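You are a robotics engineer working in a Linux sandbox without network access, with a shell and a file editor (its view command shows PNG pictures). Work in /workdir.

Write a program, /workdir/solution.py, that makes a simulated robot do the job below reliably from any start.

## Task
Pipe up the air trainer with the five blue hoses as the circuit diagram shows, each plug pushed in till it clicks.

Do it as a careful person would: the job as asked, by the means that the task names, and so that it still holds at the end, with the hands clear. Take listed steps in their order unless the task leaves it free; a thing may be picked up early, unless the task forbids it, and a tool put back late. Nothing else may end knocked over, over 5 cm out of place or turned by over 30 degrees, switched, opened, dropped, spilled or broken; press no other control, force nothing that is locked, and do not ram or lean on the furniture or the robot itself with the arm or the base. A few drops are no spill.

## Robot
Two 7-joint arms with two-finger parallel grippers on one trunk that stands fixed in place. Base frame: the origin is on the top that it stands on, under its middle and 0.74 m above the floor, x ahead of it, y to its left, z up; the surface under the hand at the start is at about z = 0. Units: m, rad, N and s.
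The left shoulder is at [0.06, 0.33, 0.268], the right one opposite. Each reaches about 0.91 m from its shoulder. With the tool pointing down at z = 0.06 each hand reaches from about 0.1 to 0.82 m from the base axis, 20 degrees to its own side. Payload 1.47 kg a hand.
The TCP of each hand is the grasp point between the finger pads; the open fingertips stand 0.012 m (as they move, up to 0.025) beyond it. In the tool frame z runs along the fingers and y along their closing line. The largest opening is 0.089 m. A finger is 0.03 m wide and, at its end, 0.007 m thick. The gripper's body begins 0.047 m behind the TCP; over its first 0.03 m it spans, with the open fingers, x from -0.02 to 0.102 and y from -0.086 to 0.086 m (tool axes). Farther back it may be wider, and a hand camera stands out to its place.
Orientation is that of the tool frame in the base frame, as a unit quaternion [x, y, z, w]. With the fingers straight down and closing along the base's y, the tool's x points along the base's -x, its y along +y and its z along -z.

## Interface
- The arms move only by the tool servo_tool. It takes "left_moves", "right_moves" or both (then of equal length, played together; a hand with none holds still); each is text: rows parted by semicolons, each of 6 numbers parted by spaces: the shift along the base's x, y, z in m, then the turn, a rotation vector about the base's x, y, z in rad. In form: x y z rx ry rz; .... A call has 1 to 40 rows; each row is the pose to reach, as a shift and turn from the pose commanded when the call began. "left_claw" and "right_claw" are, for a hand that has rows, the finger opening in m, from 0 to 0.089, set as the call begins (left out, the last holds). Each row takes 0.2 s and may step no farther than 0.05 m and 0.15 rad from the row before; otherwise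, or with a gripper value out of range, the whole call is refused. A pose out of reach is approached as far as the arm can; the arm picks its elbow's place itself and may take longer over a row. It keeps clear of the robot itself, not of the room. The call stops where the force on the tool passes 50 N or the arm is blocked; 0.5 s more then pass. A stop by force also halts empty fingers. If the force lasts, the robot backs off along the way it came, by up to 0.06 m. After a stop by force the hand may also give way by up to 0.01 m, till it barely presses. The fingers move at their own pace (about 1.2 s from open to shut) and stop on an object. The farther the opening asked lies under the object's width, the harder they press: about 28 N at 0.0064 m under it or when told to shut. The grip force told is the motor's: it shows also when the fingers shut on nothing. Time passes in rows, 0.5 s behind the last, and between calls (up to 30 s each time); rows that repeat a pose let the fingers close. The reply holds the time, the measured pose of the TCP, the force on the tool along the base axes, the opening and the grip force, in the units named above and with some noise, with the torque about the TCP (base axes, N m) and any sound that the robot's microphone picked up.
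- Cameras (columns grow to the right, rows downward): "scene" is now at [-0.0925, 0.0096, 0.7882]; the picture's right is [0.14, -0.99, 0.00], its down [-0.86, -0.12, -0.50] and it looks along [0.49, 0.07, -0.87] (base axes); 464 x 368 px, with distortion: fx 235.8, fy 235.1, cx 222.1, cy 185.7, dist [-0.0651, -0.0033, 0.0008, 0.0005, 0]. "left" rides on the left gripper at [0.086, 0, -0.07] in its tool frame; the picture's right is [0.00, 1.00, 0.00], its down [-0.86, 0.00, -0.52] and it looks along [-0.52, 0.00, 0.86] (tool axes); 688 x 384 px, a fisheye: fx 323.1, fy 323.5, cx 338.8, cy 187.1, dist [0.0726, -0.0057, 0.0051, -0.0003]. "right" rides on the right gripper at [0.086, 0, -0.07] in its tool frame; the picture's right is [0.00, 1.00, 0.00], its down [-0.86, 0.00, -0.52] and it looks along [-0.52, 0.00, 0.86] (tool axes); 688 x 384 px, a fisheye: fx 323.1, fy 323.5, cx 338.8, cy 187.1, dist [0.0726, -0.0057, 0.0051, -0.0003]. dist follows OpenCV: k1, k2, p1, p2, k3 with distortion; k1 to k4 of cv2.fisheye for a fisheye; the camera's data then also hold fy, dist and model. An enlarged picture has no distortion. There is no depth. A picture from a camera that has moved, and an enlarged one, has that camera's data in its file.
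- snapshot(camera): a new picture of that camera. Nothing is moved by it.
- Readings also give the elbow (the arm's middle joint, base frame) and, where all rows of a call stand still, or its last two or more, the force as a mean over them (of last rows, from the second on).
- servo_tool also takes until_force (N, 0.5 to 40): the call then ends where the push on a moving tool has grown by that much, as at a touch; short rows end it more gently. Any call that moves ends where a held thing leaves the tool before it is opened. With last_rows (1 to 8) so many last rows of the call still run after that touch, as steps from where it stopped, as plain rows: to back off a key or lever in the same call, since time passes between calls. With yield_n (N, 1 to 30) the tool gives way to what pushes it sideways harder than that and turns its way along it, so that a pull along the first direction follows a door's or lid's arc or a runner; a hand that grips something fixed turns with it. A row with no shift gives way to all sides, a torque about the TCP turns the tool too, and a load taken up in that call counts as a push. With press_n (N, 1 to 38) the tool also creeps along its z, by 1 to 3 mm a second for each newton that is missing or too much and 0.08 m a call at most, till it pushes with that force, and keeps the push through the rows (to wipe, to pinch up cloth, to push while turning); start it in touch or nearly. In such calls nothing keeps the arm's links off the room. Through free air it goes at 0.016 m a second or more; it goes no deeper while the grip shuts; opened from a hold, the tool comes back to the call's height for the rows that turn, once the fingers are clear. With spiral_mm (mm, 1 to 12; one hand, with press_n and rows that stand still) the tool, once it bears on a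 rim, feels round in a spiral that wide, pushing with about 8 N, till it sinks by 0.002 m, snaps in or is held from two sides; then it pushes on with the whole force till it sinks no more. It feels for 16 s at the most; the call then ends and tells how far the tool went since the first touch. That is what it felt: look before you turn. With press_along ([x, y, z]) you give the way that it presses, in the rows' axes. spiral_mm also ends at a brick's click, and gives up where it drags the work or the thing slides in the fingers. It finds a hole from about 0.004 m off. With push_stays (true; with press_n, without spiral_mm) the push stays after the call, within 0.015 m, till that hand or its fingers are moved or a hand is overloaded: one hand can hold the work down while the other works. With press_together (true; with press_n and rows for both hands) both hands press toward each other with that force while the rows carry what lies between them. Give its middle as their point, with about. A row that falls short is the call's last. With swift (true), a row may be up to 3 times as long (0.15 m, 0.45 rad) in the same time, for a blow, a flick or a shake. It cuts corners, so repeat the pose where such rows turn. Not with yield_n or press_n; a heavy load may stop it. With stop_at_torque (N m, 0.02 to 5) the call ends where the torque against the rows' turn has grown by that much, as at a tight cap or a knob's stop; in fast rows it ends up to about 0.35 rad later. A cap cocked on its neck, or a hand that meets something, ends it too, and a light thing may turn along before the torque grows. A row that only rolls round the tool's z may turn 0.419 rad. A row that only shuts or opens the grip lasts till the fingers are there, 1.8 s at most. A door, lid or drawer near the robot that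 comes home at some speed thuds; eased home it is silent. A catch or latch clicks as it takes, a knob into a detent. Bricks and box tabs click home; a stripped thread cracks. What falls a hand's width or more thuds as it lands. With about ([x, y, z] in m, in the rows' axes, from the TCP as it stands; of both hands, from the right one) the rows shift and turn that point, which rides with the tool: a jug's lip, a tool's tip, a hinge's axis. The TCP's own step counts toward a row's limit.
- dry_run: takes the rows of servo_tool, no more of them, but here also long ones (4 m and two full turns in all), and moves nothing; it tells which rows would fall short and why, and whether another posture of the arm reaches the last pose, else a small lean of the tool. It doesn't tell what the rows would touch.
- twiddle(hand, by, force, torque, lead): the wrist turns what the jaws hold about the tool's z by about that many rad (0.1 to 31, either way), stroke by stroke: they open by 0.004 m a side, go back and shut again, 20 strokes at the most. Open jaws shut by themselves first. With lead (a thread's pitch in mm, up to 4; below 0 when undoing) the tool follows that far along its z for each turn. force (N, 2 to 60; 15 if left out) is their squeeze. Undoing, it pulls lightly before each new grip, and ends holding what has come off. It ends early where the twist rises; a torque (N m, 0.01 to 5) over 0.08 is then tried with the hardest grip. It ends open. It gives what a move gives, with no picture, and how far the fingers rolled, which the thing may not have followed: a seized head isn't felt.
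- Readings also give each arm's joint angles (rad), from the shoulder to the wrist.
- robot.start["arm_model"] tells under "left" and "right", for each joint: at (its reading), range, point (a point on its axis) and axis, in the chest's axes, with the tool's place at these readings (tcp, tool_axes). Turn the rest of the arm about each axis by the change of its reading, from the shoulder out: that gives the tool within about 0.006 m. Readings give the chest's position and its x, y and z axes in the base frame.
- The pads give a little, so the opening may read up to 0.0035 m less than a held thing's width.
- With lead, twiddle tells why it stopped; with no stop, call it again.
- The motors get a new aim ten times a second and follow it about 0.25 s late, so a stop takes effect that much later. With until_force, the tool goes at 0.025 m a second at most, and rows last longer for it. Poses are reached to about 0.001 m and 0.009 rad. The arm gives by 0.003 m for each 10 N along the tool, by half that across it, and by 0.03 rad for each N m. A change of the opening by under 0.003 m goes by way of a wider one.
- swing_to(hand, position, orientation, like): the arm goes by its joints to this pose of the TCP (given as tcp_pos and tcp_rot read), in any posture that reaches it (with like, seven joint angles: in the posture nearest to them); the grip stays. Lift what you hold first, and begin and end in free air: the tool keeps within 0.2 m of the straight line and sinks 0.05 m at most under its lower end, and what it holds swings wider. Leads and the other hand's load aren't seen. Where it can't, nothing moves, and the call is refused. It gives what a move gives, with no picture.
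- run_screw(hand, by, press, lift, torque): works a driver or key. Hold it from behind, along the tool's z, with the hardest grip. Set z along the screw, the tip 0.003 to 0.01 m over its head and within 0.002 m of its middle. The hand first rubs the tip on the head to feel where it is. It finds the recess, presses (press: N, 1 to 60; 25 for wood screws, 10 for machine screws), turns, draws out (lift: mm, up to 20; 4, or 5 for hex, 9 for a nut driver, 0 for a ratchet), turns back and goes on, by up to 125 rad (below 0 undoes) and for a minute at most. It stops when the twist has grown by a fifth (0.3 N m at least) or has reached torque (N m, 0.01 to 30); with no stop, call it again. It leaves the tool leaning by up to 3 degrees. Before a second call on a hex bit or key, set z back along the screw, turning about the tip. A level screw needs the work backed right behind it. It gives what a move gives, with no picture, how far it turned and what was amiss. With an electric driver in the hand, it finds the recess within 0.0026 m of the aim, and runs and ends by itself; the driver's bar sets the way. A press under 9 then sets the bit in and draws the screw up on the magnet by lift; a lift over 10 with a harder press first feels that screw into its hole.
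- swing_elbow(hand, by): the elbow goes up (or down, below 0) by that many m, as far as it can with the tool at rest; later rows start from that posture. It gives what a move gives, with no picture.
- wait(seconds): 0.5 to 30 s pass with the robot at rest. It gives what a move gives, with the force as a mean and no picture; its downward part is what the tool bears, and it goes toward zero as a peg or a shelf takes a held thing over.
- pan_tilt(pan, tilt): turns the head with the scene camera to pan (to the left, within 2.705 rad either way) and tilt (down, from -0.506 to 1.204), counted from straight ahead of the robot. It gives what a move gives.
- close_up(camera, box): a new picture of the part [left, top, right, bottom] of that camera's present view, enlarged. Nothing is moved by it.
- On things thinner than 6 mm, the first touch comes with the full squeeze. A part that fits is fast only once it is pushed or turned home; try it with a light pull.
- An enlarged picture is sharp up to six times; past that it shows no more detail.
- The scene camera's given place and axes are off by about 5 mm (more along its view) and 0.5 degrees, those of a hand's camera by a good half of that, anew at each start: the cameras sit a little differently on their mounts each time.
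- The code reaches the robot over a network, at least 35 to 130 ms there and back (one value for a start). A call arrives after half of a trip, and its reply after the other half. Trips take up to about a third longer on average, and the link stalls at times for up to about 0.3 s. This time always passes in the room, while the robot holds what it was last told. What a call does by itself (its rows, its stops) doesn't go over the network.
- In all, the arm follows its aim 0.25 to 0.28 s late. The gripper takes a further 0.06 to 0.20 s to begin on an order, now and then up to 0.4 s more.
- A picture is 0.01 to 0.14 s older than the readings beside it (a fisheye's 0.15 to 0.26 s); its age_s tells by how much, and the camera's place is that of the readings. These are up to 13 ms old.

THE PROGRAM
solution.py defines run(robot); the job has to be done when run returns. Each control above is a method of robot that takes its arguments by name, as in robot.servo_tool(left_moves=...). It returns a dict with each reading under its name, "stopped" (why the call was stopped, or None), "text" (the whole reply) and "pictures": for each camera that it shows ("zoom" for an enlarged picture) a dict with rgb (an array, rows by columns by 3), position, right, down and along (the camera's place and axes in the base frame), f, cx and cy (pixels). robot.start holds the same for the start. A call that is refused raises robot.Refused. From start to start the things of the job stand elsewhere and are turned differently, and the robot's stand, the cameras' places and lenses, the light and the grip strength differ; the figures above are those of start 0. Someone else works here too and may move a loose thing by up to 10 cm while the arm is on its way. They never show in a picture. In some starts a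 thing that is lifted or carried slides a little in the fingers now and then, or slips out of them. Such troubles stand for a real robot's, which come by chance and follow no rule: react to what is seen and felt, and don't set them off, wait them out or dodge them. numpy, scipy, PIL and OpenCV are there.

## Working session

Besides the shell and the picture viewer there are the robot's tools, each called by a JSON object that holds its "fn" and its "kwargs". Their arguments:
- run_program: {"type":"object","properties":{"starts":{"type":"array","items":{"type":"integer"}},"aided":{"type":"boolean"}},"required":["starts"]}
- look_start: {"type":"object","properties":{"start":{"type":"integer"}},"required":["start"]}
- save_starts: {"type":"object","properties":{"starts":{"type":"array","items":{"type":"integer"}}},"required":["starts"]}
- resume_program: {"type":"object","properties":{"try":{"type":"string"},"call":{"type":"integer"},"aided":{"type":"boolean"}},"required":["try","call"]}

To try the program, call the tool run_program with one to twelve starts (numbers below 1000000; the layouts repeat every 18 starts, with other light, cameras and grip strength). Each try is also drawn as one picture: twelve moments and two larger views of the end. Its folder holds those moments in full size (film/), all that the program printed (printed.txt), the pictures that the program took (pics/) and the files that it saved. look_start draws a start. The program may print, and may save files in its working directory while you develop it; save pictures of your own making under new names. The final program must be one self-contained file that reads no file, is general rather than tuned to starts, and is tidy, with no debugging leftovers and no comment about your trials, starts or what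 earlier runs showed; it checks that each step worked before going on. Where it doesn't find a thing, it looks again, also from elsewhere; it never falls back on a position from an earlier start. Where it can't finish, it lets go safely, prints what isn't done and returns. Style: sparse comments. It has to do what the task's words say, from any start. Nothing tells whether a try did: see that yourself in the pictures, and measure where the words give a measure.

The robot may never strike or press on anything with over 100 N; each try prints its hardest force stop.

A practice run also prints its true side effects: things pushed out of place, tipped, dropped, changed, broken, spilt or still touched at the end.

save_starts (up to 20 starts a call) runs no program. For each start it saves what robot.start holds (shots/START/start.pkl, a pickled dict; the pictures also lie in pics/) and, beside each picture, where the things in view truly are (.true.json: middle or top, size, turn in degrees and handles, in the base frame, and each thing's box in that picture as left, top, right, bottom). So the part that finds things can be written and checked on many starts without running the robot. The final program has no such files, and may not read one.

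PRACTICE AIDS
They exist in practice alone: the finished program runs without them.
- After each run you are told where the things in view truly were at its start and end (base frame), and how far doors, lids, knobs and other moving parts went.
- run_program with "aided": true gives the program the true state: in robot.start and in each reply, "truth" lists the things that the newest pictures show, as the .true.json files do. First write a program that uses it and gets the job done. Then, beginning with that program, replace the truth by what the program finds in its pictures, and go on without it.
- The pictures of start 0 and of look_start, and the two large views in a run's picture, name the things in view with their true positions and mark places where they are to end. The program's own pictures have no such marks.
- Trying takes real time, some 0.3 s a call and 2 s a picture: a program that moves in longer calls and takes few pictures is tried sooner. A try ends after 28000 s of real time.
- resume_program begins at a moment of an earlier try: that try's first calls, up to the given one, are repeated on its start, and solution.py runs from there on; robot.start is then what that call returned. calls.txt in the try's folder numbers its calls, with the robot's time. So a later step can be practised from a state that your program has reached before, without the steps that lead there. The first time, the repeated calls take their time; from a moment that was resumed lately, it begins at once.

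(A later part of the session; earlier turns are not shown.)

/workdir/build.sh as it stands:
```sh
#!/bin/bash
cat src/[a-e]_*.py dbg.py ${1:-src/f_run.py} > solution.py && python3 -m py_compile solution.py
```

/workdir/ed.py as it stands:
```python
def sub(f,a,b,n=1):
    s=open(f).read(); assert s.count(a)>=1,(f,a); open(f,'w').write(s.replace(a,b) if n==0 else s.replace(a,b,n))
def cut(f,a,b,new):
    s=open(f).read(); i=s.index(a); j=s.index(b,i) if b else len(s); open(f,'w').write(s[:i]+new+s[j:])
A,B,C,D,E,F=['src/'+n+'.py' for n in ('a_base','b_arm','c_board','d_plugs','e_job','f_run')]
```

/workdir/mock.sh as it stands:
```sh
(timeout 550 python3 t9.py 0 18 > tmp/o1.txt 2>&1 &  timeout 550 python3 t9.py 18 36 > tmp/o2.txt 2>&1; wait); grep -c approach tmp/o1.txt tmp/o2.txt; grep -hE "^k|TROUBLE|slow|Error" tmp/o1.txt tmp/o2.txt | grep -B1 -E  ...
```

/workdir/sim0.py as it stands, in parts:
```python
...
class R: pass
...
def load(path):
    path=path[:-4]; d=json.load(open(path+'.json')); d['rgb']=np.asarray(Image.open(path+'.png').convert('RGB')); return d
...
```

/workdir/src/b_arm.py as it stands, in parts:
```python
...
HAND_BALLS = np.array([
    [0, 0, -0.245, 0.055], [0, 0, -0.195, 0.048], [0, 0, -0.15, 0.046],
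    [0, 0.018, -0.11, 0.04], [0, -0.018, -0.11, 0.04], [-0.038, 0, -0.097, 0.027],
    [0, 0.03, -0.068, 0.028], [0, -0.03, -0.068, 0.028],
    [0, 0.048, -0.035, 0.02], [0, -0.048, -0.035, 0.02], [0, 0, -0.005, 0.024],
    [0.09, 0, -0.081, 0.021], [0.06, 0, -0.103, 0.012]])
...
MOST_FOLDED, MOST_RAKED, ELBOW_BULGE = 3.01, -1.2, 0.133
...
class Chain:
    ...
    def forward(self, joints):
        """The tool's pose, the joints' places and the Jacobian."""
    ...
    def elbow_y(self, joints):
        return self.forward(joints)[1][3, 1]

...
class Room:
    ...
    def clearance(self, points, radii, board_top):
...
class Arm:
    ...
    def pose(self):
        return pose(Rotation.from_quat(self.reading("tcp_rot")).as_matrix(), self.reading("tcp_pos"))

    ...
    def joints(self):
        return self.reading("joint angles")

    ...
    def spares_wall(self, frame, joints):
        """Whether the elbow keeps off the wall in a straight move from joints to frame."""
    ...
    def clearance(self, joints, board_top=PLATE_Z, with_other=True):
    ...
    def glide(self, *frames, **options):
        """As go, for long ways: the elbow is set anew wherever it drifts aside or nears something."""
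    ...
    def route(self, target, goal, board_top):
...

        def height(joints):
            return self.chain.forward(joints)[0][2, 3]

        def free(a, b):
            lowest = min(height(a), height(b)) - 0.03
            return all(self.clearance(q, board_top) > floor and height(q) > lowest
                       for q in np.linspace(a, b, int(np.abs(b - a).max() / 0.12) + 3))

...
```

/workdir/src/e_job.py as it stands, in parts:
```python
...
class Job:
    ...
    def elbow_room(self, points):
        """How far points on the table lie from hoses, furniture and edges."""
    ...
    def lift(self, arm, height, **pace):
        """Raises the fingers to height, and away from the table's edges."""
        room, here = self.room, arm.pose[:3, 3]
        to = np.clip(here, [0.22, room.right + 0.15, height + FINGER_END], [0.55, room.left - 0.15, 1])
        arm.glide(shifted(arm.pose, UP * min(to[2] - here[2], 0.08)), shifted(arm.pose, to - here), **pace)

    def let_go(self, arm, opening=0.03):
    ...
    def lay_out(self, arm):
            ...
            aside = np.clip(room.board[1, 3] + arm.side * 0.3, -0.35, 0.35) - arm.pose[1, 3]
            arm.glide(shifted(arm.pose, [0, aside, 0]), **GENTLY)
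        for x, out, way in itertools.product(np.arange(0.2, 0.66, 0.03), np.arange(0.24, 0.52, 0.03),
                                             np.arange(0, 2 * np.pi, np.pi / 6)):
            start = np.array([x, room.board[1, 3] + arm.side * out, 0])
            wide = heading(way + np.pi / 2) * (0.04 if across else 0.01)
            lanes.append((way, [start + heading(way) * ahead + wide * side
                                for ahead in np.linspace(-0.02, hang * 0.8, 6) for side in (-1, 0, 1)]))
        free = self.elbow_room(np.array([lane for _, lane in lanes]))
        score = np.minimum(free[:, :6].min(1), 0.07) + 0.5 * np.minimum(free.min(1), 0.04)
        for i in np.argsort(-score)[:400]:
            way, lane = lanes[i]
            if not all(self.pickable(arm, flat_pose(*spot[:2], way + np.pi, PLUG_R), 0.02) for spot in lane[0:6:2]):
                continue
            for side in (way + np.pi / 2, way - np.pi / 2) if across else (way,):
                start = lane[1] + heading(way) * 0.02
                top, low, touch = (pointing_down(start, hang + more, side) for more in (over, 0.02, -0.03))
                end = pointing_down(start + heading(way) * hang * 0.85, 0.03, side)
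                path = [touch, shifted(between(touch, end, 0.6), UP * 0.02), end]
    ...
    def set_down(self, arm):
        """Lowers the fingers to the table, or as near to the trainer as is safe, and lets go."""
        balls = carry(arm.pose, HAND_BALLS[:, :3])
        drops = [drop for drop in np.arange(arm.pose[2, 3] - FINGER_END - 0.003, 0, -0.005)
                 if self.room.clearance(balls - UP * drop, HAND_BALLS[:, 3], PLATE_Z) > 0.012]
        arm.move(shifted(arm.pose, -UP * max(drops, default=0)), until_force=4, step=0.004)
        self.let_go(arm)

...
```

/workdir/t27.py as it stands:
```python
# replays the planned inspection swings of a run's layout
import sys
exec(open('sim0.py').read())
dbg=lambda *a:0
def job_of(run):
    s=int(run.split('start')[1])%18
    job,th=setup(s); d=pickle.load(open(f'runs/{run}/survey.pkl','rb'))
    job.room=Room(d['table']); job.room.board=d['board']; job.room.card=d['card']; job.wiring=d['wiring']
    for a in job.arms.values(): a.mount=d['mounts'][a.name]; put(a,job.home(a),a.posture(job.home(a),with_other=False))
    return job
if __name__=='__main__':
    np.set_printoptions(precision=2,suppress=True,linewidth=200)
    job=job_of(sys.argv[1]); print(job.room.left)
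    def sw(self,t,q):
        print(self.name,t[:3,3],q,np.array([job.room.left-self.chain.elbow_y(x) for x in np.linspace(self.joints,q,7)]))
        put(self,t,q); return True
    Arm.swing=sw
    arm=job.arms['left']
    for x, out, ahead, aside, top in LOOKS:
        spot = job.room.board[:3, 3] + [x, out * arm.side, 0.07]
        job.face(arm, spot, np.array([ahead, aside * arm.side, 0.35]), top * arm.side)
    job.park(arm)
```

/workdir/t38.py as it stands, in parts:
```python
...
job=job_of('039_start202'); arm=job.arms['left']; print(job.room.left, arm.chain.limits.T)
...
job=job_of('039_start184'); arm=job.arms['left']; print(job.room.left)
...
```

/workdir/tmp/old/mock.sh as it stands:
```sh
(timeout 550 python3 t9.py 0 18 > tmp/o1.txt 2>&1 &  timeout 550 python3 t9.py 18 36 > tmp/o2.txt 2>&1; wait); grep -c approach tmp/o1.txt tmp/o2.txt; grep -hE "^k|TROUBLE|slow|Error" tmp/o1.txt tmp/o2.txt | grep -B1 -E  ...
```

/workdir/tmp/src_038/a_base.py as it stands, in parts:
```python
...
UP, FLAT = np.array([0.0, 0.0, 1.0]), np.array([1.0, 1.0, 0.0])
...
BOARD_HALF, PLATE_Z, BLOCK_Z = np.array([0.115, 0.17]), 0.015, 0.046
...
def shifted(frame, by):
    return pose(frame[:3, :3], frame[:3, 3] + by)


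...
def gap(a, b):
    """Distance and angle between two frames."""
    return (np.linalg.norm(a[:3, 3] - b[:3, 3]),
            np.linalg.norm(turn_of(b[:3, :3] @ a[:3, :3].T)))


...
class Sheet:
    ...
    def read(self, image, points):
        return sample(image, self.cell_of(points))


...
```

```bash
cd /workdir; python3 - <<'E'
from ed import *
sub(E,'''        free = self.elbow_room(np.array([lane for _, lane in lanes]))
        score = np.minimum(free[:, :6].min(1), 0.07) + 0.5 * np.minimum(free.min(1), 0.04)
''','''        points = np.array([lane for _, lane in lanes])
        free = self.elbow_room(points)
        cramped = np.maximum(0.3 - np.linalg.norm(points[:, -2] - arm.chain.shoulder * FLAT, axis=1), 0)
        score = np.minimum(free[:, :6].min(1), 0.07) + 0.5 * np.minimum(free.min(1), 0.04) - cramped
''')
sub(E,'''        arm.glide(shifted(arm.pose, UP * min(to[2] - here[2], 0.08)), shifted(arm.pose, to - here), **pace)
''','''        tool = arm.chain.forward([*arm.joints[:6], np.clip(arm.joints[6], -2.7, 2.7)])[0][:3, :3]
        arm.glide(pose(tool, here + UP * min(to[2] - here[2], 0.08)), pose(tool, to), **pace)
''')
sub(E,'''"""Raises the fingers to height, and away from the table's edges."""''','''"""Raises the fingers to height, away from the table's edges and from the end of the wrist's roll."""''')
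sub(E,'''                 if self.room.clearance(balls - UP * drop, HAND_BALLS[:, 3], PLATE_Z) > 0.012]
''','''                 if self.room.clearance(balls - UP * drop, HAND_BALLS[:, 3], PLATE_Z) > 0.012
                 and arm.spares_wall(shifted(arm.pose, -UP * drop), arm.joints)]
''')
E
python3 t38.py | tail -6; python3 t36.py out; python3 t36.py beside; python3 - <<'E'
exec(open('/workdir/sim0.py').read())
for s in range(6):
    r=R(); r.start=pickle.load(open(f'shots/{s}/start.pkl','rb')); job=Job(r)
    print([np.round(gap(a.pose,a.chain.forward(a.joints)[0]),4) for a in job.arms.values()])
E
```

```text
184
0.488
go [0.35 0.28 0.15] [ 0.2  -0.49 -0.02  2.75 -0.    0.89 -2.69] 0.006120874770478735
go [0.35 0.28 0.19] [ 0.2  -0.56 -0.02  2.66 -0.    1.05 -2.69] 0.002171304294752041
go [0.35 0.28 0.28] [ 0.2  -0.62 -0.01  2.45 -0.    1.32 -2.69] -0.0009830183204534437
go [0.35 0.28 0.4 ] [ 0.2  -0.56 -0.01  2.04 -0.    1.67 -2.69] 0.002282697603277206
Counter({'ok': 34, 'unreachable': 16})
8 there is no room to lay the hose's loose end [ 1.24  0.28 -0.04  1.71  0.01  1.15 -2.76]
10 there is no room to lay the hose's loose end [ 1.    0.48  0.05  1.3  -0.02  1.36  1.13]
14 unreachable [ 0.92  1.13  0.33  0.91 -0.33  1.14 -0.19]
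25 wall -0.019 park travel follow <genexpr>
28 there is no room to lay the hose's loose end [ 1.27  0.16 -0.07  1.74  0.01  1.25 -1.63]
30 unreachable [ 0.97  1.21  0.41  0.77 -0.41  1.22 -0.33]
44 unreachable [ 1.14  0.89 -0.01  1.25  0.01  1.01 -0.06]
65 there is no room to lay the hose's loose end [ 0.92  0.18  0.04  1.74 -0.01  1.22 -2.55]
Counter({'unreachable': 44, 'ok': 22, "there is no room to lay the hose's loose": 4, 'wall': 1})
[array([0.0009, 0.001 ]), array([0.0003, 0.0016])]
[array([0.0006, 0.0023]), array([0.0005, 0.0006])]
[array([0.0005, 0.0015]), array([0.0008, 0.0012])]
[array([0.0009, 0.0022]), array([0.0006, 0.0017])]
[array([0.0003, 0.0008]), array([0.0008, 0.0013])]
[array([0.0001, 0.0006]), array([0.0006, 0.0009])]
```

```bash
cd /workdir; python3 - <<'E'
from ed import *
sub(B,'''
        def height(joints):
            return self.chain.forward(joints)[0][2, 3]
''','''        leftmost = max(self.job.room.left - ELBOW_BULGE, self.chain.elbow_y(start) + 0.003)

        def height(joints):
            return self.chain.forward(joints)[0][2, 3]
''')
sub(B,'''            return all(self.clearance(q, board_top) > floor and height(q) > lowest
''','''            return all(self.clearance(q, board_top) > floor and height(q) > lowest and self.chain.elbow_y(q) < leftmost
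''')
E
python3 t36.py out; python3 t36.py beside | tail -1; bash mock.sh; ./build.sh
```

```text
Counter({'ok': 34, 'unreachable': 16})
Counter({'unreachable': 44, 'ok': 22, "there is no room to lay the hose's loose": 4})
tmp/o1.txt:89
tmp/o2.txt:90
k 7 0.58 [0.197 0.004] 0.18
  TROUBLE wall [np.float64(-0.0041525796415732286), 'connect first_end insert let_go']
k 8 0.57 [ 0.165 -0.035] 0.32
  TROUBLE ('supply P2', 'button valve P') there is no room for the hose's loose end
  slow 20
--
k 22 0.49 [ 0.312 -0.142] -0.21
  TROUBLE ('cylinder B', 'main valve B') unreachable connect:701 second_end:693 insert:547 let_go:393 mv2:36[ 0.373 -0.226  0.3  ][ 0.95  0.89 -0.    1.12  0.31  1.33  0.93]
--
k 25 0.47 [ 0.278 -0.151] 0.1
  TROUBLE ('cylinder B', 'main valve B') unreachable connect:701 second_end:693 insert:547 let_go:393 mv2:36[ 0.292 -0.265  0.3  ][1.09 0.84 0.   1.22 0.34 1.24 1.05]
1 -0.8/0.28 4 -0.9/0.28 8 -1.0/0.28 12 -1.1/0.28 12 -1.2/0.28 14 -1.3/0.28 9 -1.4/0.28 7 -1.5/0.28 1 -1.6/0.25 3 -1.6/0.28 1 -1.7/0.28 1 0.5/0.28 10 0.6/0.28 9 0.7/0.28 23 0.8/0.28 15 0.9/0.28 9 1.0/0.28 4 1.1/0.28 1 1.2/0.25 5 1.2/0.28 12 1.3/0.28 10 1.4/0.28 1 1.5/0.28 4 1.6/0.28 3 1.7/0.28
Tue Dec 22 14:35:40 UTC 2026
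```

{"fn": "run_program", "kwargs": {"starts": [292,310,328,346,364,382,400,418,230,248]}}

```text
start 292: the program ran to its end; ended at 1218 s after 634 calls; force stops 0; side effects: none; picture: runs/040_start292/film.png
truly, at the start (base frame, m): air hose middle [0.408, 0.445, 0.003]; hose plug middle [0.308, 0.419, 0.006], turned -83.0 degrees; hose plug middle [0.304, 0.456, 0.006], turned -86.0 degrees; air hose middle [0.366, 0.394, 0.004]; hose plug middle [0.274, 0.344, 0.006], turned 109.0 degrees; hose plug middle [0.263, 0.378, 0.006], turned -69.0 degrees; air hose middle [0.234, -0.582, 0.004]; hose plug middle [0.14, -0.611, 0.006], turned 112.0 degrees; hose plug middle [0.127, -0.578, 0.006], turned -68.0 degrees; air hose middle [0.314, -0.533, 0.003]; hose plug middle [0.226, -0.59, 0.006], turned 114.0 degrees; hose plug middle [0.212, -0.557, 0.006], turned -67.0 degrees; air hose middle [0.491, -0.488, 0.003]; hose plug middle [0.5, -0.384, 0.006], turned -15.0 degrees; circuit diagram middle [0.551, -0.126, 0.133], turned -95.0 degrees; air trainer middle [0.284, -0.088, 0.029], turned -84.0 degrees
truly, at the end (base frame, m): air hose middle [0.308, -0.048, 0.089]; hose plug middle [0.271, 0.046, 0.066], turned -10.0 degrees; hose plug middle [0.286, -0.103, 0.066], turned 100.0 degrees; air hose middle [0.325, -0.202, 0.069]; hose plug middle [0.366, -0.15, 0.066], turned 94.0 degrees; hose plug middle [0.296, -0.202, 0.066], turned 66.0 degrees; air hose middle [0.249, 0.01, 0.068]; hose plug middle [0.205, -0.045, 0.066], turned -172.0 degrees; hose plug middle [0.221, 0.042, 0.066], turned 46.0 degrees; air hose middle [0.218, -0.024, 0.103]; hose plug middle [0.209, -0.09, 0.066], turned 174.0 degrees; hose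 plug middle [0.281, -0.053, 0.066], turned 87.0 degrees; air hose middle [0.351, -0.071, 0.086]; hose plug middle [0.351, -0.001, 0.066], turned -136.0 degrees; hose plug middle [0.29, -0.152, 0.066], turned 35.0 degrees; red air button middle [0.211, -0.155, 0.052], slid to -0.0 (shut 0.0, open 0.003)
truly, parts that move: red air button slides from 0 (shut) to 3 (open) mm: -0 at the start, -0 to -0 on the way, -0 at the end
Trying again: the right hand ended 0.246 m and 0.02 rad short (stopped in row 7 (right hand): the held thing left the tool; the commanded pose is now the measured one).
All five hoses have clicked in at both ends.

start 310: the program ran to its end; ended at 1181 s after 613 calls; force stops 0; side effects: none; picture: runs/040_start310/film.png
truly, at the start (base frame, m): air hose middle [0.409, 0.445, 0.003]; hose plug middle [0.308, 0.419, 0.006], turned -83.0 degrees; hose plug middle [0.304, 0.456, 0.006], turned -86.0 degrees; air hose middle [0.366, 0.394, 0.004]; hose plug middle [0.274, 0.344, 0.006], turned 109.0 degrees; hose plug middle [0.263, 0.378, 0.006], turned -69.0 degrees; air hose middle [0.233, -0.582, 0.004]; hose plug middle [0.14, -0.611, 0.006], turned 112.0 degrees; hose plug middle [0.126, -0.578, 0.006], turned -68.0 degrees; air hose middle [0.313, -0.533, 0.003]; hose plug middle [0.226, -0.59, 0.006], turned 114.0 degrees; hose plug middle [0.212, -0.557, 0.006], turned -67.0 degrees; air hose middle [0.491, -0.488, 0.003]; hose plug middle [0.535, -0.393, 0.006], turned 165.0 degrees; circuit diagram middle [0.551, -0.127, 0.133], turned -95.0 degrees; air trainer middle [0.284, -0.088, 0.029], turned -84.0 degrees
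truly, at the end (base frame, m): air hose middle [0.346, -0.104, 0.086]; hose plug middle [0.351, -0.001, 0.066], turned -52.0 degrees; hose plug middle [0.291, -0.152, 0.066], turned 116.0 degrees; air hose middle [0.291, -0.196, 0.073]; hose plug middle [0.366, -0.15, 0.066], turned -81.0 degrees; hose plug middle [0.296, -0.202, 0.066], turned 156.0 degrees; air hose middle [0.218, -0.032, 0.072]; hose plug middle [0.221, 0.042, 0.066], turned 45.0 degrees; hose plug middle [0.205, -0.045, 0.066], turned 156.0 degrees; air hose middle [0.211, -0.029, 0.108]; hose plug middle [0.209, -0.09, 0.066], turned -144.0 degrees; hose plug middle [0.281, -0.053, 0.066], turned 87.0 degrees; air hose middle [0.301, -0.018, 0.083]; hose plug middle [0.286, -0.103, 0.066], turned -115.0 degrees; hose plug middle [0.271, 0.047, 0.066], turned 35.0 degrees; red air button middle [0.211, -0.155, 0.052], slid to -0.0 (shut 0.0, open 0.003)
truly, parts that move: red air button slides from 0 (shut) to 3 (open) mm: -0 at the start, -0 to -0 on the way, -0 at the end
All five hoses have clicked in at both ends.

start 328: the program ran to its end; ended at 1182 s after 602 calls; force stops 0; side effects: none; picture: runs/040_start328/film.png
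truly, at the start (base frame, m): air hose middle [0.408, 0.445, 0.003]; hose plug middle [0.308, 0.419, 0.006], turned -83.0 degrees; hose plug middle [0.304, 0.456, 0.006], turned -86.0 degrees; air hose middle [0.366, 0.394, 0.004]; hose plug middle [0.274, 0.344, 0.006], turned 109.0 degrees; hose plug middle [0.263, 0.378, 0.006], turned -69.0 degrees; air hose middle [0.234, -0.582, 0.004]; hose plug middle [0.14, -0.611, 0.006], turned 112.0 degrees; hose plug middle [0.127, -0.578, 0.006], turned -68.0 degrees; air hose middle [0.314, -0.533, 0.003]; hose plug middle [0.226, -0.59, 0.006], turned 114.0 degrees; hose plug middle [0.212, -0.557, 0.006], turned -67.0 degrees; air hose middle [0.491, -0.488, 0.003]; hose plug middle [0.5, -0.384, 0.006], turned -15.0 degrees; circuit diagram middle [0.551, -0.126, 0.133], turned -95.0 degrees; air trainer middle [0.284, -0.088, 0.029], turned -84.0 degrees
truly, at the end (base frame, m): air hose middle [0.288, -0.19, 0.074]; hose plug middle [0.296, -0.202, 0.066], turned -27.0 degrees; hose plug middle [0.366, -0.15, 0.066], turned 109.0 degrees; air hose middle [0.321, -0.07, 0.072]; hose plug middle [0.291, -0.152, 0.066], turned 112.0 degrees; hose plug middle [0.351, -0.001, 0.066], turned 35.0 degrees; air hose middle [0.234, 0.001, 0.073]; hose plug middle [0.205, -0.045, 0.066], turned -146.0 degrees; hose plug middle [0.221, 0.042, 0.066], turned 46.0 degrees; air hose middle [0.22, -0.023, 0.108]; hose plug middle [0.209, -0.09, 0.066], turned 155.0 degrees; hose plug middle [0.281, -0.053, 0.066], turned 86.0 degrees; air hose middle [0.302, -0.014, 0.086]; hose plug middle [0.271, 0.047, 0.066], turned -147.0 degrees; hose plug middle [0.286, -0.103, 0.066], turned 65.0 degrees; red air button middle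 [0.211, -0.155, 0.052], slid to -0.0 (shut 0.0, open 0.003)
truly, parts that move: red air button slides from 0 (shut) to 3 (open) mm: -0 at the start, -0 to -0 on the way, -0 at the end
All five hoses have clicked in at both ends.

start 346: the program ran to its end; ended at 1401 s after 690 calls; force stops 0; side effects: none; picture: runs/040_start346/film.png
truly, at the start (base frame, m): air hose middle [0.408, 0.445, 0.003]; hose plug middle [0.308, 0.419, 0.006], turned -83.0 degrees; hose plug middle [0.304, 0.456, 0.006], turned -86.0 degrees; air hose middle [0.366, 0.394, 0.004]; hose plug middle [0.274, 0.344, 0.006], turned 109.0 degrees; hose plug middle [0.263, 0.378, 0.006], turned -69.0 degrees; air hose middle [0.234, -0.582, 0.004]; hose plug middle [0.14, -0.611, 0.006], turned 112.0 degrees; hose plug middle [0.127, -0.578, 0.006], turned -68.0 degrees; air hose middle [0.314, -0.533, 0.003]; hose plug middle [0.226, -0.59, 0.006], turned 114.0 degrees; hose plug middle [0.212, -0.557, 0.006], turned -67.0 degrees; air hose middle [0.491, -0.488, 0.003]; hose plug middle [0.5, -0.384, 0.006], turned -15.0 degrees; hose plug middle [0.535, -0.393, 0.006], turned 165.0 degrees; circuit diagram middle [0.551, -0.126, 0.133], turned -95.0 degrees
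truly, at the end (base frame, m): air hose middle [0.335, -0.101, 0.081]; hose plug middle [0.351, -0.001, 0.066], turned -55.0 degrees; hose plug middle [0.291, -0.152, 0.066], turned 112.0 degrees; air hose middle [0.325, -0.202, 0.07]; hose plug middle [0.366, -0.15, 0.066], turned 100.0 degrees; hose plug middle [0.295, -0.202, 0.066], turned 65.0 degrees; air hose middle [0.217, -0.03, 0.071]; hose plug middle [0.221, 0.042, 0.066], turned 45.0 degrees; hose plug middle [0.205, -0.045, 0.066], turned 155.0 degrees; air hose middle [0.224, -0.039, 0.101]; hose plug middle [0.281, -0.053, 0.066], turned 87.0 degrees; hose plug middle [0.209, -0.09, 0.066], turned 156.0 degrees; air hose middle [0.271, -0.055, 0.096]; hose plug middle [0.271, 0.046, 0.066], turned 28.0 degrees; hose plug middle [0.286, -0.103, 0.066], turned 154.0 degrees; red air button middle [0.211, -0.155, 0.052], slid to -0.0 (shut 0.0, open 0.003)
truly, parts that move: red air button slides from 0 (shut) to 3 (open) mm: -0 at the start, -0 to -0 on the way, -0 at the end
Trying again: the left hand has no free way to [0.48 0.4  0.1 ].
Trying again: the left hand ended 0.054 m and 0.01 rad short (stopped in row 9 (left hand): the held thing left the tool; the commanded pose is now the measured one).
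All five hoses have clicked in at both ends.

start 364: the program ran to its end; ended at 1395 s after 679 calls; force stops 0; side effects: none; picture: runs/040_start364/film.png
truly, at the start (base frame, m): air hose middle [0.408, 0.445, 0.003]; hose plug middle [0.308, 0.419, 0.006], turned -83.0 degrees; hose plug middle [0.304, 0.456, 0.006], turned -86.0 degrees; air hose middle [0.366, 0.394, 0.004]; hose plug middle [0.274, 0.344, 0.006], turned 109.0 degrees; hose plug middle [0.263, 0.378, 0.006], turned -69.0 degrees; air hose middle [0.234, -0.582, 0.004]; hose plug middle [0.14, -0.611, 0.006], turned 112.0 degrees; hose plug middle [0.127, -0.578, 0.006], turned -68.0 degrees; air hose middle [0.314, -0.533, 0.003]; hose plug middle [0.226, -0.59, 0.006], turned 114.0 degrees; hose plug middle [0.212, -0.557, 0.006], turned -67.0 degrees; air hose middle [0.491, -0.488, 0.003]; hose plug middle [0.5, -0.384, 0.006], turned -15.0 degrees; circuit diagram middle [0.551, -0.126, 0.133], turned -95.0 degrees; air trainer middle [0.284, -0.088, 0.029], turned -84.0 degrees
truly, at the end (base frame, m): air hose middle [0.31, -0.06, 0.092]; hose plug middle [0.351, -0.001, 0.066], turned -145.0 degrees; hose plug middle [0.291, -0.152, 0.066], turned -68.0 degrees; air hose middle [0.308, -0.215, 0.079]; hose plug middle [0.295, -0.202, 0.066], turned -25.0 degrees; hose plug middle [0.366, -0.15, 0.066], turned 100.0 degrees; air hose middle [0.234, 0.002, 0.074]; hose plug middle [0.205, -0.045, 0.066], turned -145.0 degrees; hose plug middle [0.221, 0.042, 0.066], turned 45.0 degrees; air hose middle [0.22, -0.024, 0.105]; hose plug middle [0.209, -0.09, 0.066], turned -174.0 degrees; hose plug middle [0.281, -0.053, 0.066], turned 87.0 degrees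; air hose middle [0.299, -0.021, 0.083]; hose plug middle [0.271, 0.047, 0.066], turned -146.0 degrees; hose plug middle [0.286, -0.103, 0.066], turned 67.0 degrees; red air button middle [0.211, -0.155, 0.052], slid to -0.0 (shut 0.0, open 0.003)
truly, parts that move: red air button slides from 0 (shut) to 3 (open) mm: -0 at the start, -0 to -0 on the way, -0 at the end
Trying again: the left fingers missed the hose at [0.37 0.35].
All five hoses have clicked in at both ends.

start 382: the program ran to its end; ended at 1219 s after 624 calls; force stops 0; side effects: none; picture: runs/040_start382/film.png
truly, at the start (base frame, m): air hose middle [0.408, 0.445, 0.003]; hose plug middle [0.308, 0.419, 0.006], turned -83.0 degrees; hose plug middle [0.304, 0.456, 0.006], turned -86.0 degrees; air hose middle [0.366, 0.394, 0.004]; hose plug middle [0.274, 0.344, 0.006], turned 109.0 degrees; hose plug middle [0.263, 0.378, 0.006], turned -69.0 degrees; air hose middle [0.234, -0.582, 0.004]; hose plug middle [0.14, -0.611, 0.006], turned 112.0 degrees; hose plug middle [0.127, -0.578, 0.006], turned -68.0 degrees; air hose middle [0.314, -0.533, 0.003]; hose plug middle [0.226, -0.59, 0.006], turned 114.0 degrees; hose plug middle [0.212, -0.557, 0.006], turned -67.0 degrees; air hose middle [0.491, -0.488, 0.003]; hose plug middle [0.5, -0.384, 0.006], turned -15.0 degrees; hose plug middle [0.535, -0.393, 0.006], turned 165.0 degrees; circuit diagram middle [0.551, -0.126, 0.133], turned -95.0 degrees
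truly, at the end (base frame, m): air hose middle [0.312, -0.056, 0.085]; hose plug middle [0.291, -0.153, 0.066], turned 117.0 degrees; hose plug middle [0.351, -0.001, 0.066], turned 36.0 degrees; air hose middle [0.326, -0.21, 0.067]; hose plug middle [0.296, -0.203, 0.066], turned -87.0 degrees; hose plug middle [0.366, -0.15, 0.066], turned -75.0 degrees; air hose middle [0.235, 0.001, 0.074]; hose plug middle [0.205, -0.045, 0.066], turned -147.0 degrees; hose plug middle [0.221, 0.042, 0.066], turned 45.0 degrees; air hose middle [0.22, -0.024, 0.101]; hose plug middle [0.209, -0.09, 0.066], turned 155.0 degrees; hose plug middle [0.281, -0.053, 0.066], turned 87.0 degrees; air hose middle [0.294, -0.021, 0.073]; hose plug middle [0.286, -0.103, 0.066], turned -114.0 degrees; hose plug middle [0.271, 0.047, 0.066], turned 34.0 degrees; red air button middle [0.211, -0.155, 0.052], slid to -0.0 (shut 0.0, open 0.003)
truly, parts that move: red air button slides from 0 (shut) to 3 (open) mm: -0 at the start, -0 to -0 on the way, -0 at the end
Trying again: the left hand ended 0.009 m and 0.00 rad short (stopped in row 7 (left hand): the held thing left the tool; the commanded pose is now the measured one).
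All five hoses have clicked in at both ends.

start 400: the program ran to its end; ended at 1166 s after 583 calls; force stops 0; side effects: none; picture: runs/040_start400/film.png
truly, at the start (base frame, m): air hose middle [0.409, 0.445, 0.003]; hose plug middle [0.308, 0.419, 0.006], turned -83.0 degrees; hose plug middle [0.304, 0.456, 0.006], turned -86.0 degrees; air hose middle [0.366, 0.394, 0.004]; hose plug middle [0.274, 0.344, 0.006], turned 109.0 degrees; hose plug middle [0.263, 0.378, 0.006], turned -69.0 degrees; air hose middle [0.233, -0.582, 0.004]; hose plug middle [0.14, -0.611, 0.006], turned 112.0 degrees; hose plug middle [0.126, -0.578, 0.006], turned -68.0 degrees; air hose middle [0.313, -0.533, 0.003]; hose plug middle [0.226, -0.59, 0.006], turned 114.0 degrees; hose plug middle [0.212, -0.557, 0.006], turned -67.0 degrees; air hose middle [0.491, -0.488, 0.003]; hose plug middle [0.5, -0.384, 0.006], turned -15.0 degrees; circuit diagram middle [0.551, -0.127, 0.133], turned -95.0 degrees; air trainer middle [0.284, -0.088, 0.029], turned -84.0 degrees
truly, at the end (base frame, m): air hose middle [0.312, -0.06, 0.084]; hose plug middle [0.291, -0.152, 0.066], turned 111.0 degrees; hose plug middle [0.351, -0.001, 0.066], turned 63.0 degrees; air hose middle [0.325, -0.203, 0.068]; hose plug middle [0.366, -0.15, 0.066], turned 100.0 degrees; hose plug middle [0.296, -0.202, 0.066], turned 65.0 degrees; air hose middle [0.217, -0.032, 0.072]; hose plug middle [0.221, 0.042, 0.066], turned 44.0 degrees; hose plug middle [0.205, -0.045, 0.066], turned 155.0 degrees; air hose middle [0.22, -0.041, 0.101]; hose plug middle [0.281, -0.053, 0.066], turned 86.0 degrees; hose plug middle [0.209, -0.09, 0.066], turned 157.0 degrees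; air hose middle [0.298, -0.025, 0.08]; hose plug middle [0.271, 0.047, 0.066], turned -145.0 degrees; hose plug middle [0.286, -0.103, 0.066], turned 67.0 degrees; red air button middle [0.211, -0.155, 0.052], slid to -0.0 (shut 0.0, open 0.003)
truly, parts that move: red air button slides from 0 (shut) to 3 (open) mm: -0 at the start, -0 to -0 on the way, -0 at the end
All five hoses have clicked in at both ends.

start 418: the program ran to its end; ended at 1157 s after 584 calls; force stops 0; side effects: none; picture: runs/040_start418/film.png
truly, at the start (base frame, m): air hose middle [0.408, 0.445, 0.003]; hose plug middle [0.308, 0.419, 0.006], turned -83.0 degrees; hose plug middle [0.304, 0.456, 0.006], turned -86.0 degrees; air hose middle [0.366, 0.394, 0.004]; hose plug middle [0.274, 0.344, 0.006], turned 109.0 degrees; hose plug middle [0.263, 0.378, 0.006], turned -69.0 degrees; air hose middle [0.234, -0.582, 0.004]; hose plug middle [0.14, -0.611, 0.006], turned 112.0 degrees; hose plug middle [0.127, -0.578, 0.006], turned -68.0 degrees; air hose middle [0.314, -0.533, 0.003]; hose plug middle [0.226, -0.59, 0.006], turned 114.0 degrees; hose plug middle [0.212, -0.557, 0.006], turned -67.0 degrees; air hose middle [0.491, -0.488, 0.003]; hose plug middle [0.5, -0.384, 0.006], turned -15.0 degrees; circuit diagram middle [0.551, -0.126, 0.133], turned -95.0 degrees; air trainer middle [0.284, -0.088, 0.029], turned -84.0 degrees
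truly, at the end (base frame, m): air hose middle [0.319, -0.092, 0.07]; hose plug middle [0.351, -0.001, 0.066], turned -130.0 degrees; hose plug middle [0.291, -0.152, 0.066], turned 120.0 degrees; air hose middle [0.308, -0.214, 0.077]; hose plug middle [0.296, -0.202, 0.066], turned -37.0 degrees; hose plug middle [0.366, -0.15, 0.066], turned 99.0 degrees; air hose middle [0.233, 0.002, 0.075]; hose plug middle [0.205, -0.045, 0.066], turned -147.0 degrees; hose plug middle [0.221, 0.042, 0.066], turned 46.0 degrees; air hose middle [0.229, -0.045, 0.068]; hose plug middle [0.281, -0.053, 0.066], turned 86.0 degrees; hose plug middle [0.209, -0.09, 0.066], turned 156.0 degrees; air hose middle [0.271, -0.054, 0.096]; hose plug middle [0.271, 0.046, 0.066], turned 34.0 degrees; hose plug middle [0.286, -0.103, 0.066], turned 151.0 degrees; red air button middle [0.211, -0.155, 0.052], slid to -0.0 (shut 0.0, open 0.003)
truly, parts that move: red air button slides from 0 (shut) to 3 (open) mm: -0 at the start, -0 to -0 on the way, -0 at the end
All five hoses have clicked in at both ends.

start 230: the program ran to its end; ended at 1165 s after 599 calls; force stops 0; side effects: none; picture: runs/040_start230/film.png
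truly, at the start (base frame, m): air hose middle [0.337, 0.362, 0.003]; hose plug middle [0.239, 0.397, 0.006], turned 61.0 degrees; hose plug middle [0.257, 0.428, 0.006], turned -119.0 degrees; air hose middle [0.517, 0.363, 0.003]; hose plug middle [0.414, 0.344, 0.007], turned -140.0 degrees; hose plug middle [0.414, 0.38, 0.006], turned -90.0 degrees; air hose middle [0.334, -0.597, 0.004]; hose plug middle [0.23, -0.619, 0.006], turned 86.0 degrees; hose plug middle [0.233, -0.583, 0.006], turned -94.0 degrees; air hose middle [0.416, -0.616, 0.003]; hose plug middle [0.331, -0.676, 0.006], turned 116.0 degrees; hose plug middle [0.315, -0.643, 0.006], turned -63.0 degrees; air hose middle [0.546, -0.438, 0.003]; hose plug middle [0.513, -0.339, 0.006], turned 9.0 degrees; hose plug middle [0.548, -0.333, 0.006], turned -172.0 degrees; circuit diagram middle [0.616, -0.058, 0.133], turned -89.0 degrees
truly, at the end (base frame, m): air hose middle [0.332, -0.268, 0.078]; hose plug middle [0.386, -0.204, 0.066], turned -41.0 degrees; hose plug middle [0.314, -0.255, 0.066], turned 148.0 degrees; air hose middle [0.359, -0.152, 0.079]; hose plug middle [0.374, -0.055, 0.066], turned -54.0 degrees; hose plug middle [0.311, -0.205, 0.066], turned 117.0 degrees; air hose middle [0.261, -0.042, 0.078]; hose plug middle [0.227, -0.096, 0.066], turned -85.0 degrees; hose plug middle [0.246, -0.009, 0.066], turned 45.0 degrees; air hose middle [0.23, -0.081, 0.111]; hose plug middle [0.231, -0.141, 0.066], turned -147.0 degrees; hose plug middle [0.303, -0.105, 0.066], turned 99.0 degrees; air hose middle [0.298, -0.103, 0.088]; hose plug middle [0.296, -0.006, 0.066], turned 57.0 degrees; hose plug middle [0.307, -0.155, 0.066], turned 151.0 degrees; red air button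 middle [0.231, -0.206, 0.052], slid to -0.0 (shut 0.0, open 0.003)
truly, parts that move: red air button slides from 0 (shut) to 3 (open) mm: -0 at the start, -0 to -0 on the way, -0 at the end
Trying again: the left fingers missed the hose at [0.59 0.37].
All five hoses have clicked in at both ends.

start 248: the program ran to its end; ended at 1179 s after 607 calls; force stops 0; side effects: none; picture: runs/040_start248/film.png
truly, at the start (base frame, m): air hose middle [0.337, 0.362, 0.003]; hose plug middle [0.239, 0.397, 0.006], turned 61.0 degrees; hose plug middle [0.257, 0.428, 0.006], turned -119.0 degrees; air hose middle [0.517, 0.363, 0.003]; hose plug middle [0.414, 0.343, 0.007], turned -140.0 degrees; hose plug middle [0.414, 0.38, 0.006], turned -90.0 degrees; air hose middle [0.334, -0.597, 0.004]; hose plug middle [0.23, -0.619, 0.006], turned 86.0 degrees; hose plug middle [0.232, -0.583, 0.006], turned -94.0 degrees; air hose middle [0.415, -0.616, 0.003]; hose plug middle [0.331, -0.676, 0.006], turned 116.0 degrees; hose plug middle [0.315, -0.643, 0.006], turned -63.0 degrees; air hose middle [0.546, -0.438, 0.003]; hose plug middle [0.513, -0.339, 0.006], turned 9.0 degrees; hose plug middle [0.548, -0.333, 0.006], turned -172.0 degrees; circuit diagram middle [0.616, -0.058, 0.133], turned -89.0 degrees
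truly, at the end (base frame, m): air hose middle [0.345, -0.256, 0.068]; hose plug middle [0.386, -0.204, 0.066], turned 140.0 degrees; hose plug middle [0.314, -0.255, 0.066], turned 64.0 degrees; air hose middle [0.367, -0.158, 0.083]; hose plug middle [0.375, -0.055, 0.066], turned -55.0 degrees; hose plug middle [0.311, -0.205, 0.067], turned 116.0 degrees; air hose middle [0.326, -0.067, 0.091]; hose plug middle [0.307, -0.155, 0.066], turned -115.0 degrees; hose plug middle [0.296, -0.005, 0.066], turned 144.0 degrees; air hose middle [0.236, -0.093, 0.08]; hose plug middle [0.246, -0.009, 0.066], turned 38.0 degrees; hose plug middle [0.227, -0.096, 0.066], turned 156.0 degrees; air hose middle [0.242, -0.092, 0.103]; hose plug middle [0.303, -0.105, 0.066], turned 98.0 degrees; hose plug middle [0.231, -0.141, 0.066], turned -176.0 degrees; red air button middle [0.231, -0.206, 0.052], slid to -0.0 (shut 0.0, open 0.003)
truly, parts that move: red air button slides from 0 (shut) to 3 (open) mm: -0 at the start, -0 to -0 on the way, -0 at the end
Trying again: the left hand has no free way to [0.28 0.22 0.28].
All five hoses have clicked in at both ends.
```

```bash
cd /workdir; grep -E "NEARWALL|ELBOW|CAUGHT|TROUBLE|blocked|refused" runs/040_*/log.txt | cut -c10-200; echo; grep -B5 -A6 "no free way" runs/040_start248/log.txt | cut -c1-200; echo;  grep -B3 -A6 "no free way" runs/040_start346/log.txt | cut -c1-200; echo; grep -E "pinch|lane|scan left|pick left" runs/040_start364/log.txt | cut -c1-170
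```

```text
start230/log.txt:#321 TROUBLE the left fingers missed the hose at [0.59 0.37]
start230/log.txt:#500 refused swing_to it found no way there; nothing moved
start248/log.txt:#345 TROUBLE the left hand has no free way to [0.28 0.22 0.28]
start248/log.txt:#506 refused swing_to it found no way there; nothing moved
start292/log.txt:#263 TROUBLE the right hand ended 0.246 m and 0.02 rad short (stopped in row 7 (right hand): the held thing left the tool; the commanded pose is now the measured o
start292/log.txt:#419 refused swing_to it found no way there; nothing moved
start310/log.txt:#278 refused swing_to it found no way there; nothing moved
start328/log.txt:#275 refused swing_to it found no way there; nothing moved
start346/log.txt:#344 TROUBLE the left hand has no free way to [0.48 0.4  0.1 ]
start346/log.txt:#409 TROUBLE the left hand ended 0.054 m and 0.01 rad short (stopped in row 9 (left hand): the held thing left the tool; the commanded pose is now the measured one
start364/log.txt:#290 refused swing_to it found no way there; nothing moved
start364/log.txt:#519 TROUBLE the left fingers missed the hose at [0.37 0.35]
start382/log.txt:#96 TROUBLE the left hand ended 0.009 m and 0.00 rad short (stopped in row 7 (left hand): the held thing left the tool; the commanded pose is now the measured one
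start382/log.txt:#296 refused swing_to it found no way there; nothing moved
start400/log.txt:#262 refused swing_to it found no way there; nothing moved
start418/log.txt:#262 refused swing_to it found no way there; nothing moved

#320 scan right 0 ()
#326 scan left 314 (([0.4119 0.3805], -179, 68, 1), ([0.4127 0.3445], -180, 68, 1), ([0.2551 0.4278], 151, 69, 0), ([0.2378 0.3963], 151, 70, 0))
#326 pinch Loose left [0.5855 0.3694 0.0248] [0. 0. -1.] 0.1866
#333 picked 0.0029 0.0021 [-1.4051 -1.0867 1.5] F [1.1 -0.8 0.6] [-0.01 0.01 -0.03] wall 0.0351 clear 0.027 Q [0.14 0.5 -0.22 2.01 0.18 0.65 -1.53]
#336 lane [0.56 0.2799 0.] 210. 0.09
#345 TROUBLE the left hand has no free way to [0.28 0.22 0.28]
#354 track 0.9176 [0. 0.] 0.
#358 scan right 0 ()
#364 scan left 301 (([0.2389 0.3966], 151, 69, 0), ([0.2563 0.4282], 151, 69, 0), ([0.5246 0.3303], 39, 70, 0), ([0.585 0.2597], 28, 70, 0))
#368 pick left [0.5246 0.3303] (([0.5277 0.33], 39.7241, False))
#371 picked 0.0102 0.0017 [0.1548 -1.5462 0.1] F [1. 0.4 0.6] [0.01 0. 0.] wall 0.039 clear 0.0265 Q [0.21 0.39 -0.22 2.2 0.15 0.57 0.57]
#379 held before [-0. 0. -0.3114] -5.6177 1.5701 true rel. fit: None

#338 scan right 0 ()
#344 scan left 277 (([0.3057 0.456], -175, 69, 0), ([0.2636 0.3786], -160, 70, 0), ([0.3087 0.4194], -178, 59, 0), ([0.2748 0.345], -162, 70, 0))
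#344 pinch Loose left [0.4804 0.4414 0.0291] [0.0574 0.5195 -0.8525] 0.1997
#344 TROUBLE the left hand has no free way to [0.48 0.4  0.1 ]
#352 track 0.9233 [0. 0.] 0.
#355 scan right 0 ()
#361 scan left 272 (([0.3058 0.4556], -177, 69, 0), ([0.2642 0.378], -160, 70, 0), ([0.275 0.3446], -162, 70, 0), ([0.3094 0.419], -179, 69, 0))
#361 pinch Loose left [0.4796 0.4361 0.0291] [0.164 0.4963 -0.8525] 0.2046
#365     servo_tool 707.4 stopped in row 8 (left hand): the force on the tool changed by as much ()
#366 picked 0.0032 0.0011 [0.8974 -0.5453 0.2909] F [0.1 0.3 -0.2] [0.01 0.02 0.] wall 0.1317 clear 0.0106 Q [-2.08 -0.54 2.03 2.56 -0.3 0.18 -1.55]

#42 scan left 258 (([0.3052 0.4561], -176, 69, 0), ([0.2639 0.3779], -159, 70, 0), ([0.3086 0.4193], -177, 69, 0), ([0.2751 0.3443], -161, 70, 0))
#93 pick left [0.4079 0.222] (([0.4077 0.2228], 53.7293, False))
#132 scan left 262 (([0.3048 0.4559], -175, 69, 0), ([0.2752 0.3446], -161, 70, 0), ([0.2638 0.3782], -159, 70, 0), ([0.3089 0.419], -179, 69, 1))
#178 pinch Loose left [0.2589 0.1744 0.0248] [0. 0. -1.] 0.0557
#198 pick left [0.2893 0.2133] (([0.29 0.2148], 92.2285, False))
#239 scan left 262 (([0.3047 0.4559], -176, 69, 0), ([0.2752 0.3449], -162, 69, 0), ([0.2636 0.3781], -159, 70, 0), ([0.3086 0.4194], -179, 69, 0))
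#245 pinch Loose right [0.4721 -0.5584 0.0248] [0. 0. -1.] 0.1916
#253 lane [0.26 -0.5378 0.] 0. 0.09
#309 pick left [0.475 0.1926] (([0.4764 0.1931], 33.0612, False))
#355 scan left 267 (([0.3047 0.4562], -178, 69, 0), ([0.2636 0.378], -159, 70, 0), ([0.275 0.3444], -161, 70, 0), ([0.3085 0.4195], -178, 69, 0))
#355 pinch Loose left [0.4806 0.4473 0.0291] [-0.0366 0.5214 -0.8525] 0.1896
#365 lane [0.44 0.2122 0.] 30. 0.09
#378 scan left 263 (([0.2892 0.3808], 163, 35, 0), ([0.2768 0.3512], -178, 36, 0), ([0.3961 0.2621], -159, 69, 1), ([0.3963 0.2423], -162, 69, 1))
#382 pick left [0.3961 0.2621] (([0.3969 0.2631], -159.9072, True))
#386 scan left 270 (([0.2772 0.351], -179, 36, 0), ([0.2893 0.3807], 163, 35, 0), ([0.3956 0.2414], -162, 69, 1), ([0.3964 0.2617], -158, 69, 1))
#390 pick left [0.3956 0.2414] (([0.3955 0.2422], -163.3383, True))
#394 scan left 262 (([0.2888 0.381], 163, 35, 0), ([0.277 0.3512], -178, 36, 0), ([0.3955 0.242], -161, 69, 1), ([0.3957 0.2621], -158, 69, 1))
#394 pinch Loose left [0.5665 0.2964 0.0248] [0. 0. -1.] 0.1916
#404 lane [0.44 0.2122 0.] 30. 0.09
#417 scan left 248 (([0.2889 0.3808], 163, 35, 0), ([0.4025 0.2785], -170, 69, 0), ([0.2779 0.3511], -178, 36, 0), ([0.456 0.1714], -152, 69, 0))
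#423 pick left [0.4025 0.2785] (([0.4014 0.2784], -169.4639, False))
#514 scan left 143 (([0.2884 0.3806], 163, 35, 0), ([0.2767 0.351], -179, 36, 0))
#514 pinch Loose left [0.3724 0.3529 0.0282] [-0.2955 -0.0051 -0.9553] 0.0997
#534 scan left 117 (([0.2885 0.3767], 167, 69, 0), ([0.2662 0.3533], 167, 69, 0))
#534 pinch Loose left [0.4237 0.2942 0.0248] [0. 0. -1.] 0.1718
#542 lane [0.41 0.2122 0.] 0. 0.09
#555 scan left 128 (([0.4027 0.1953], 177, 69, 0), ([0.4414 0.2862], 158, 69, 0))
#561 pick left [0.4027 0.1953] (([0.4023 0.1962], 176.2858, False))
```

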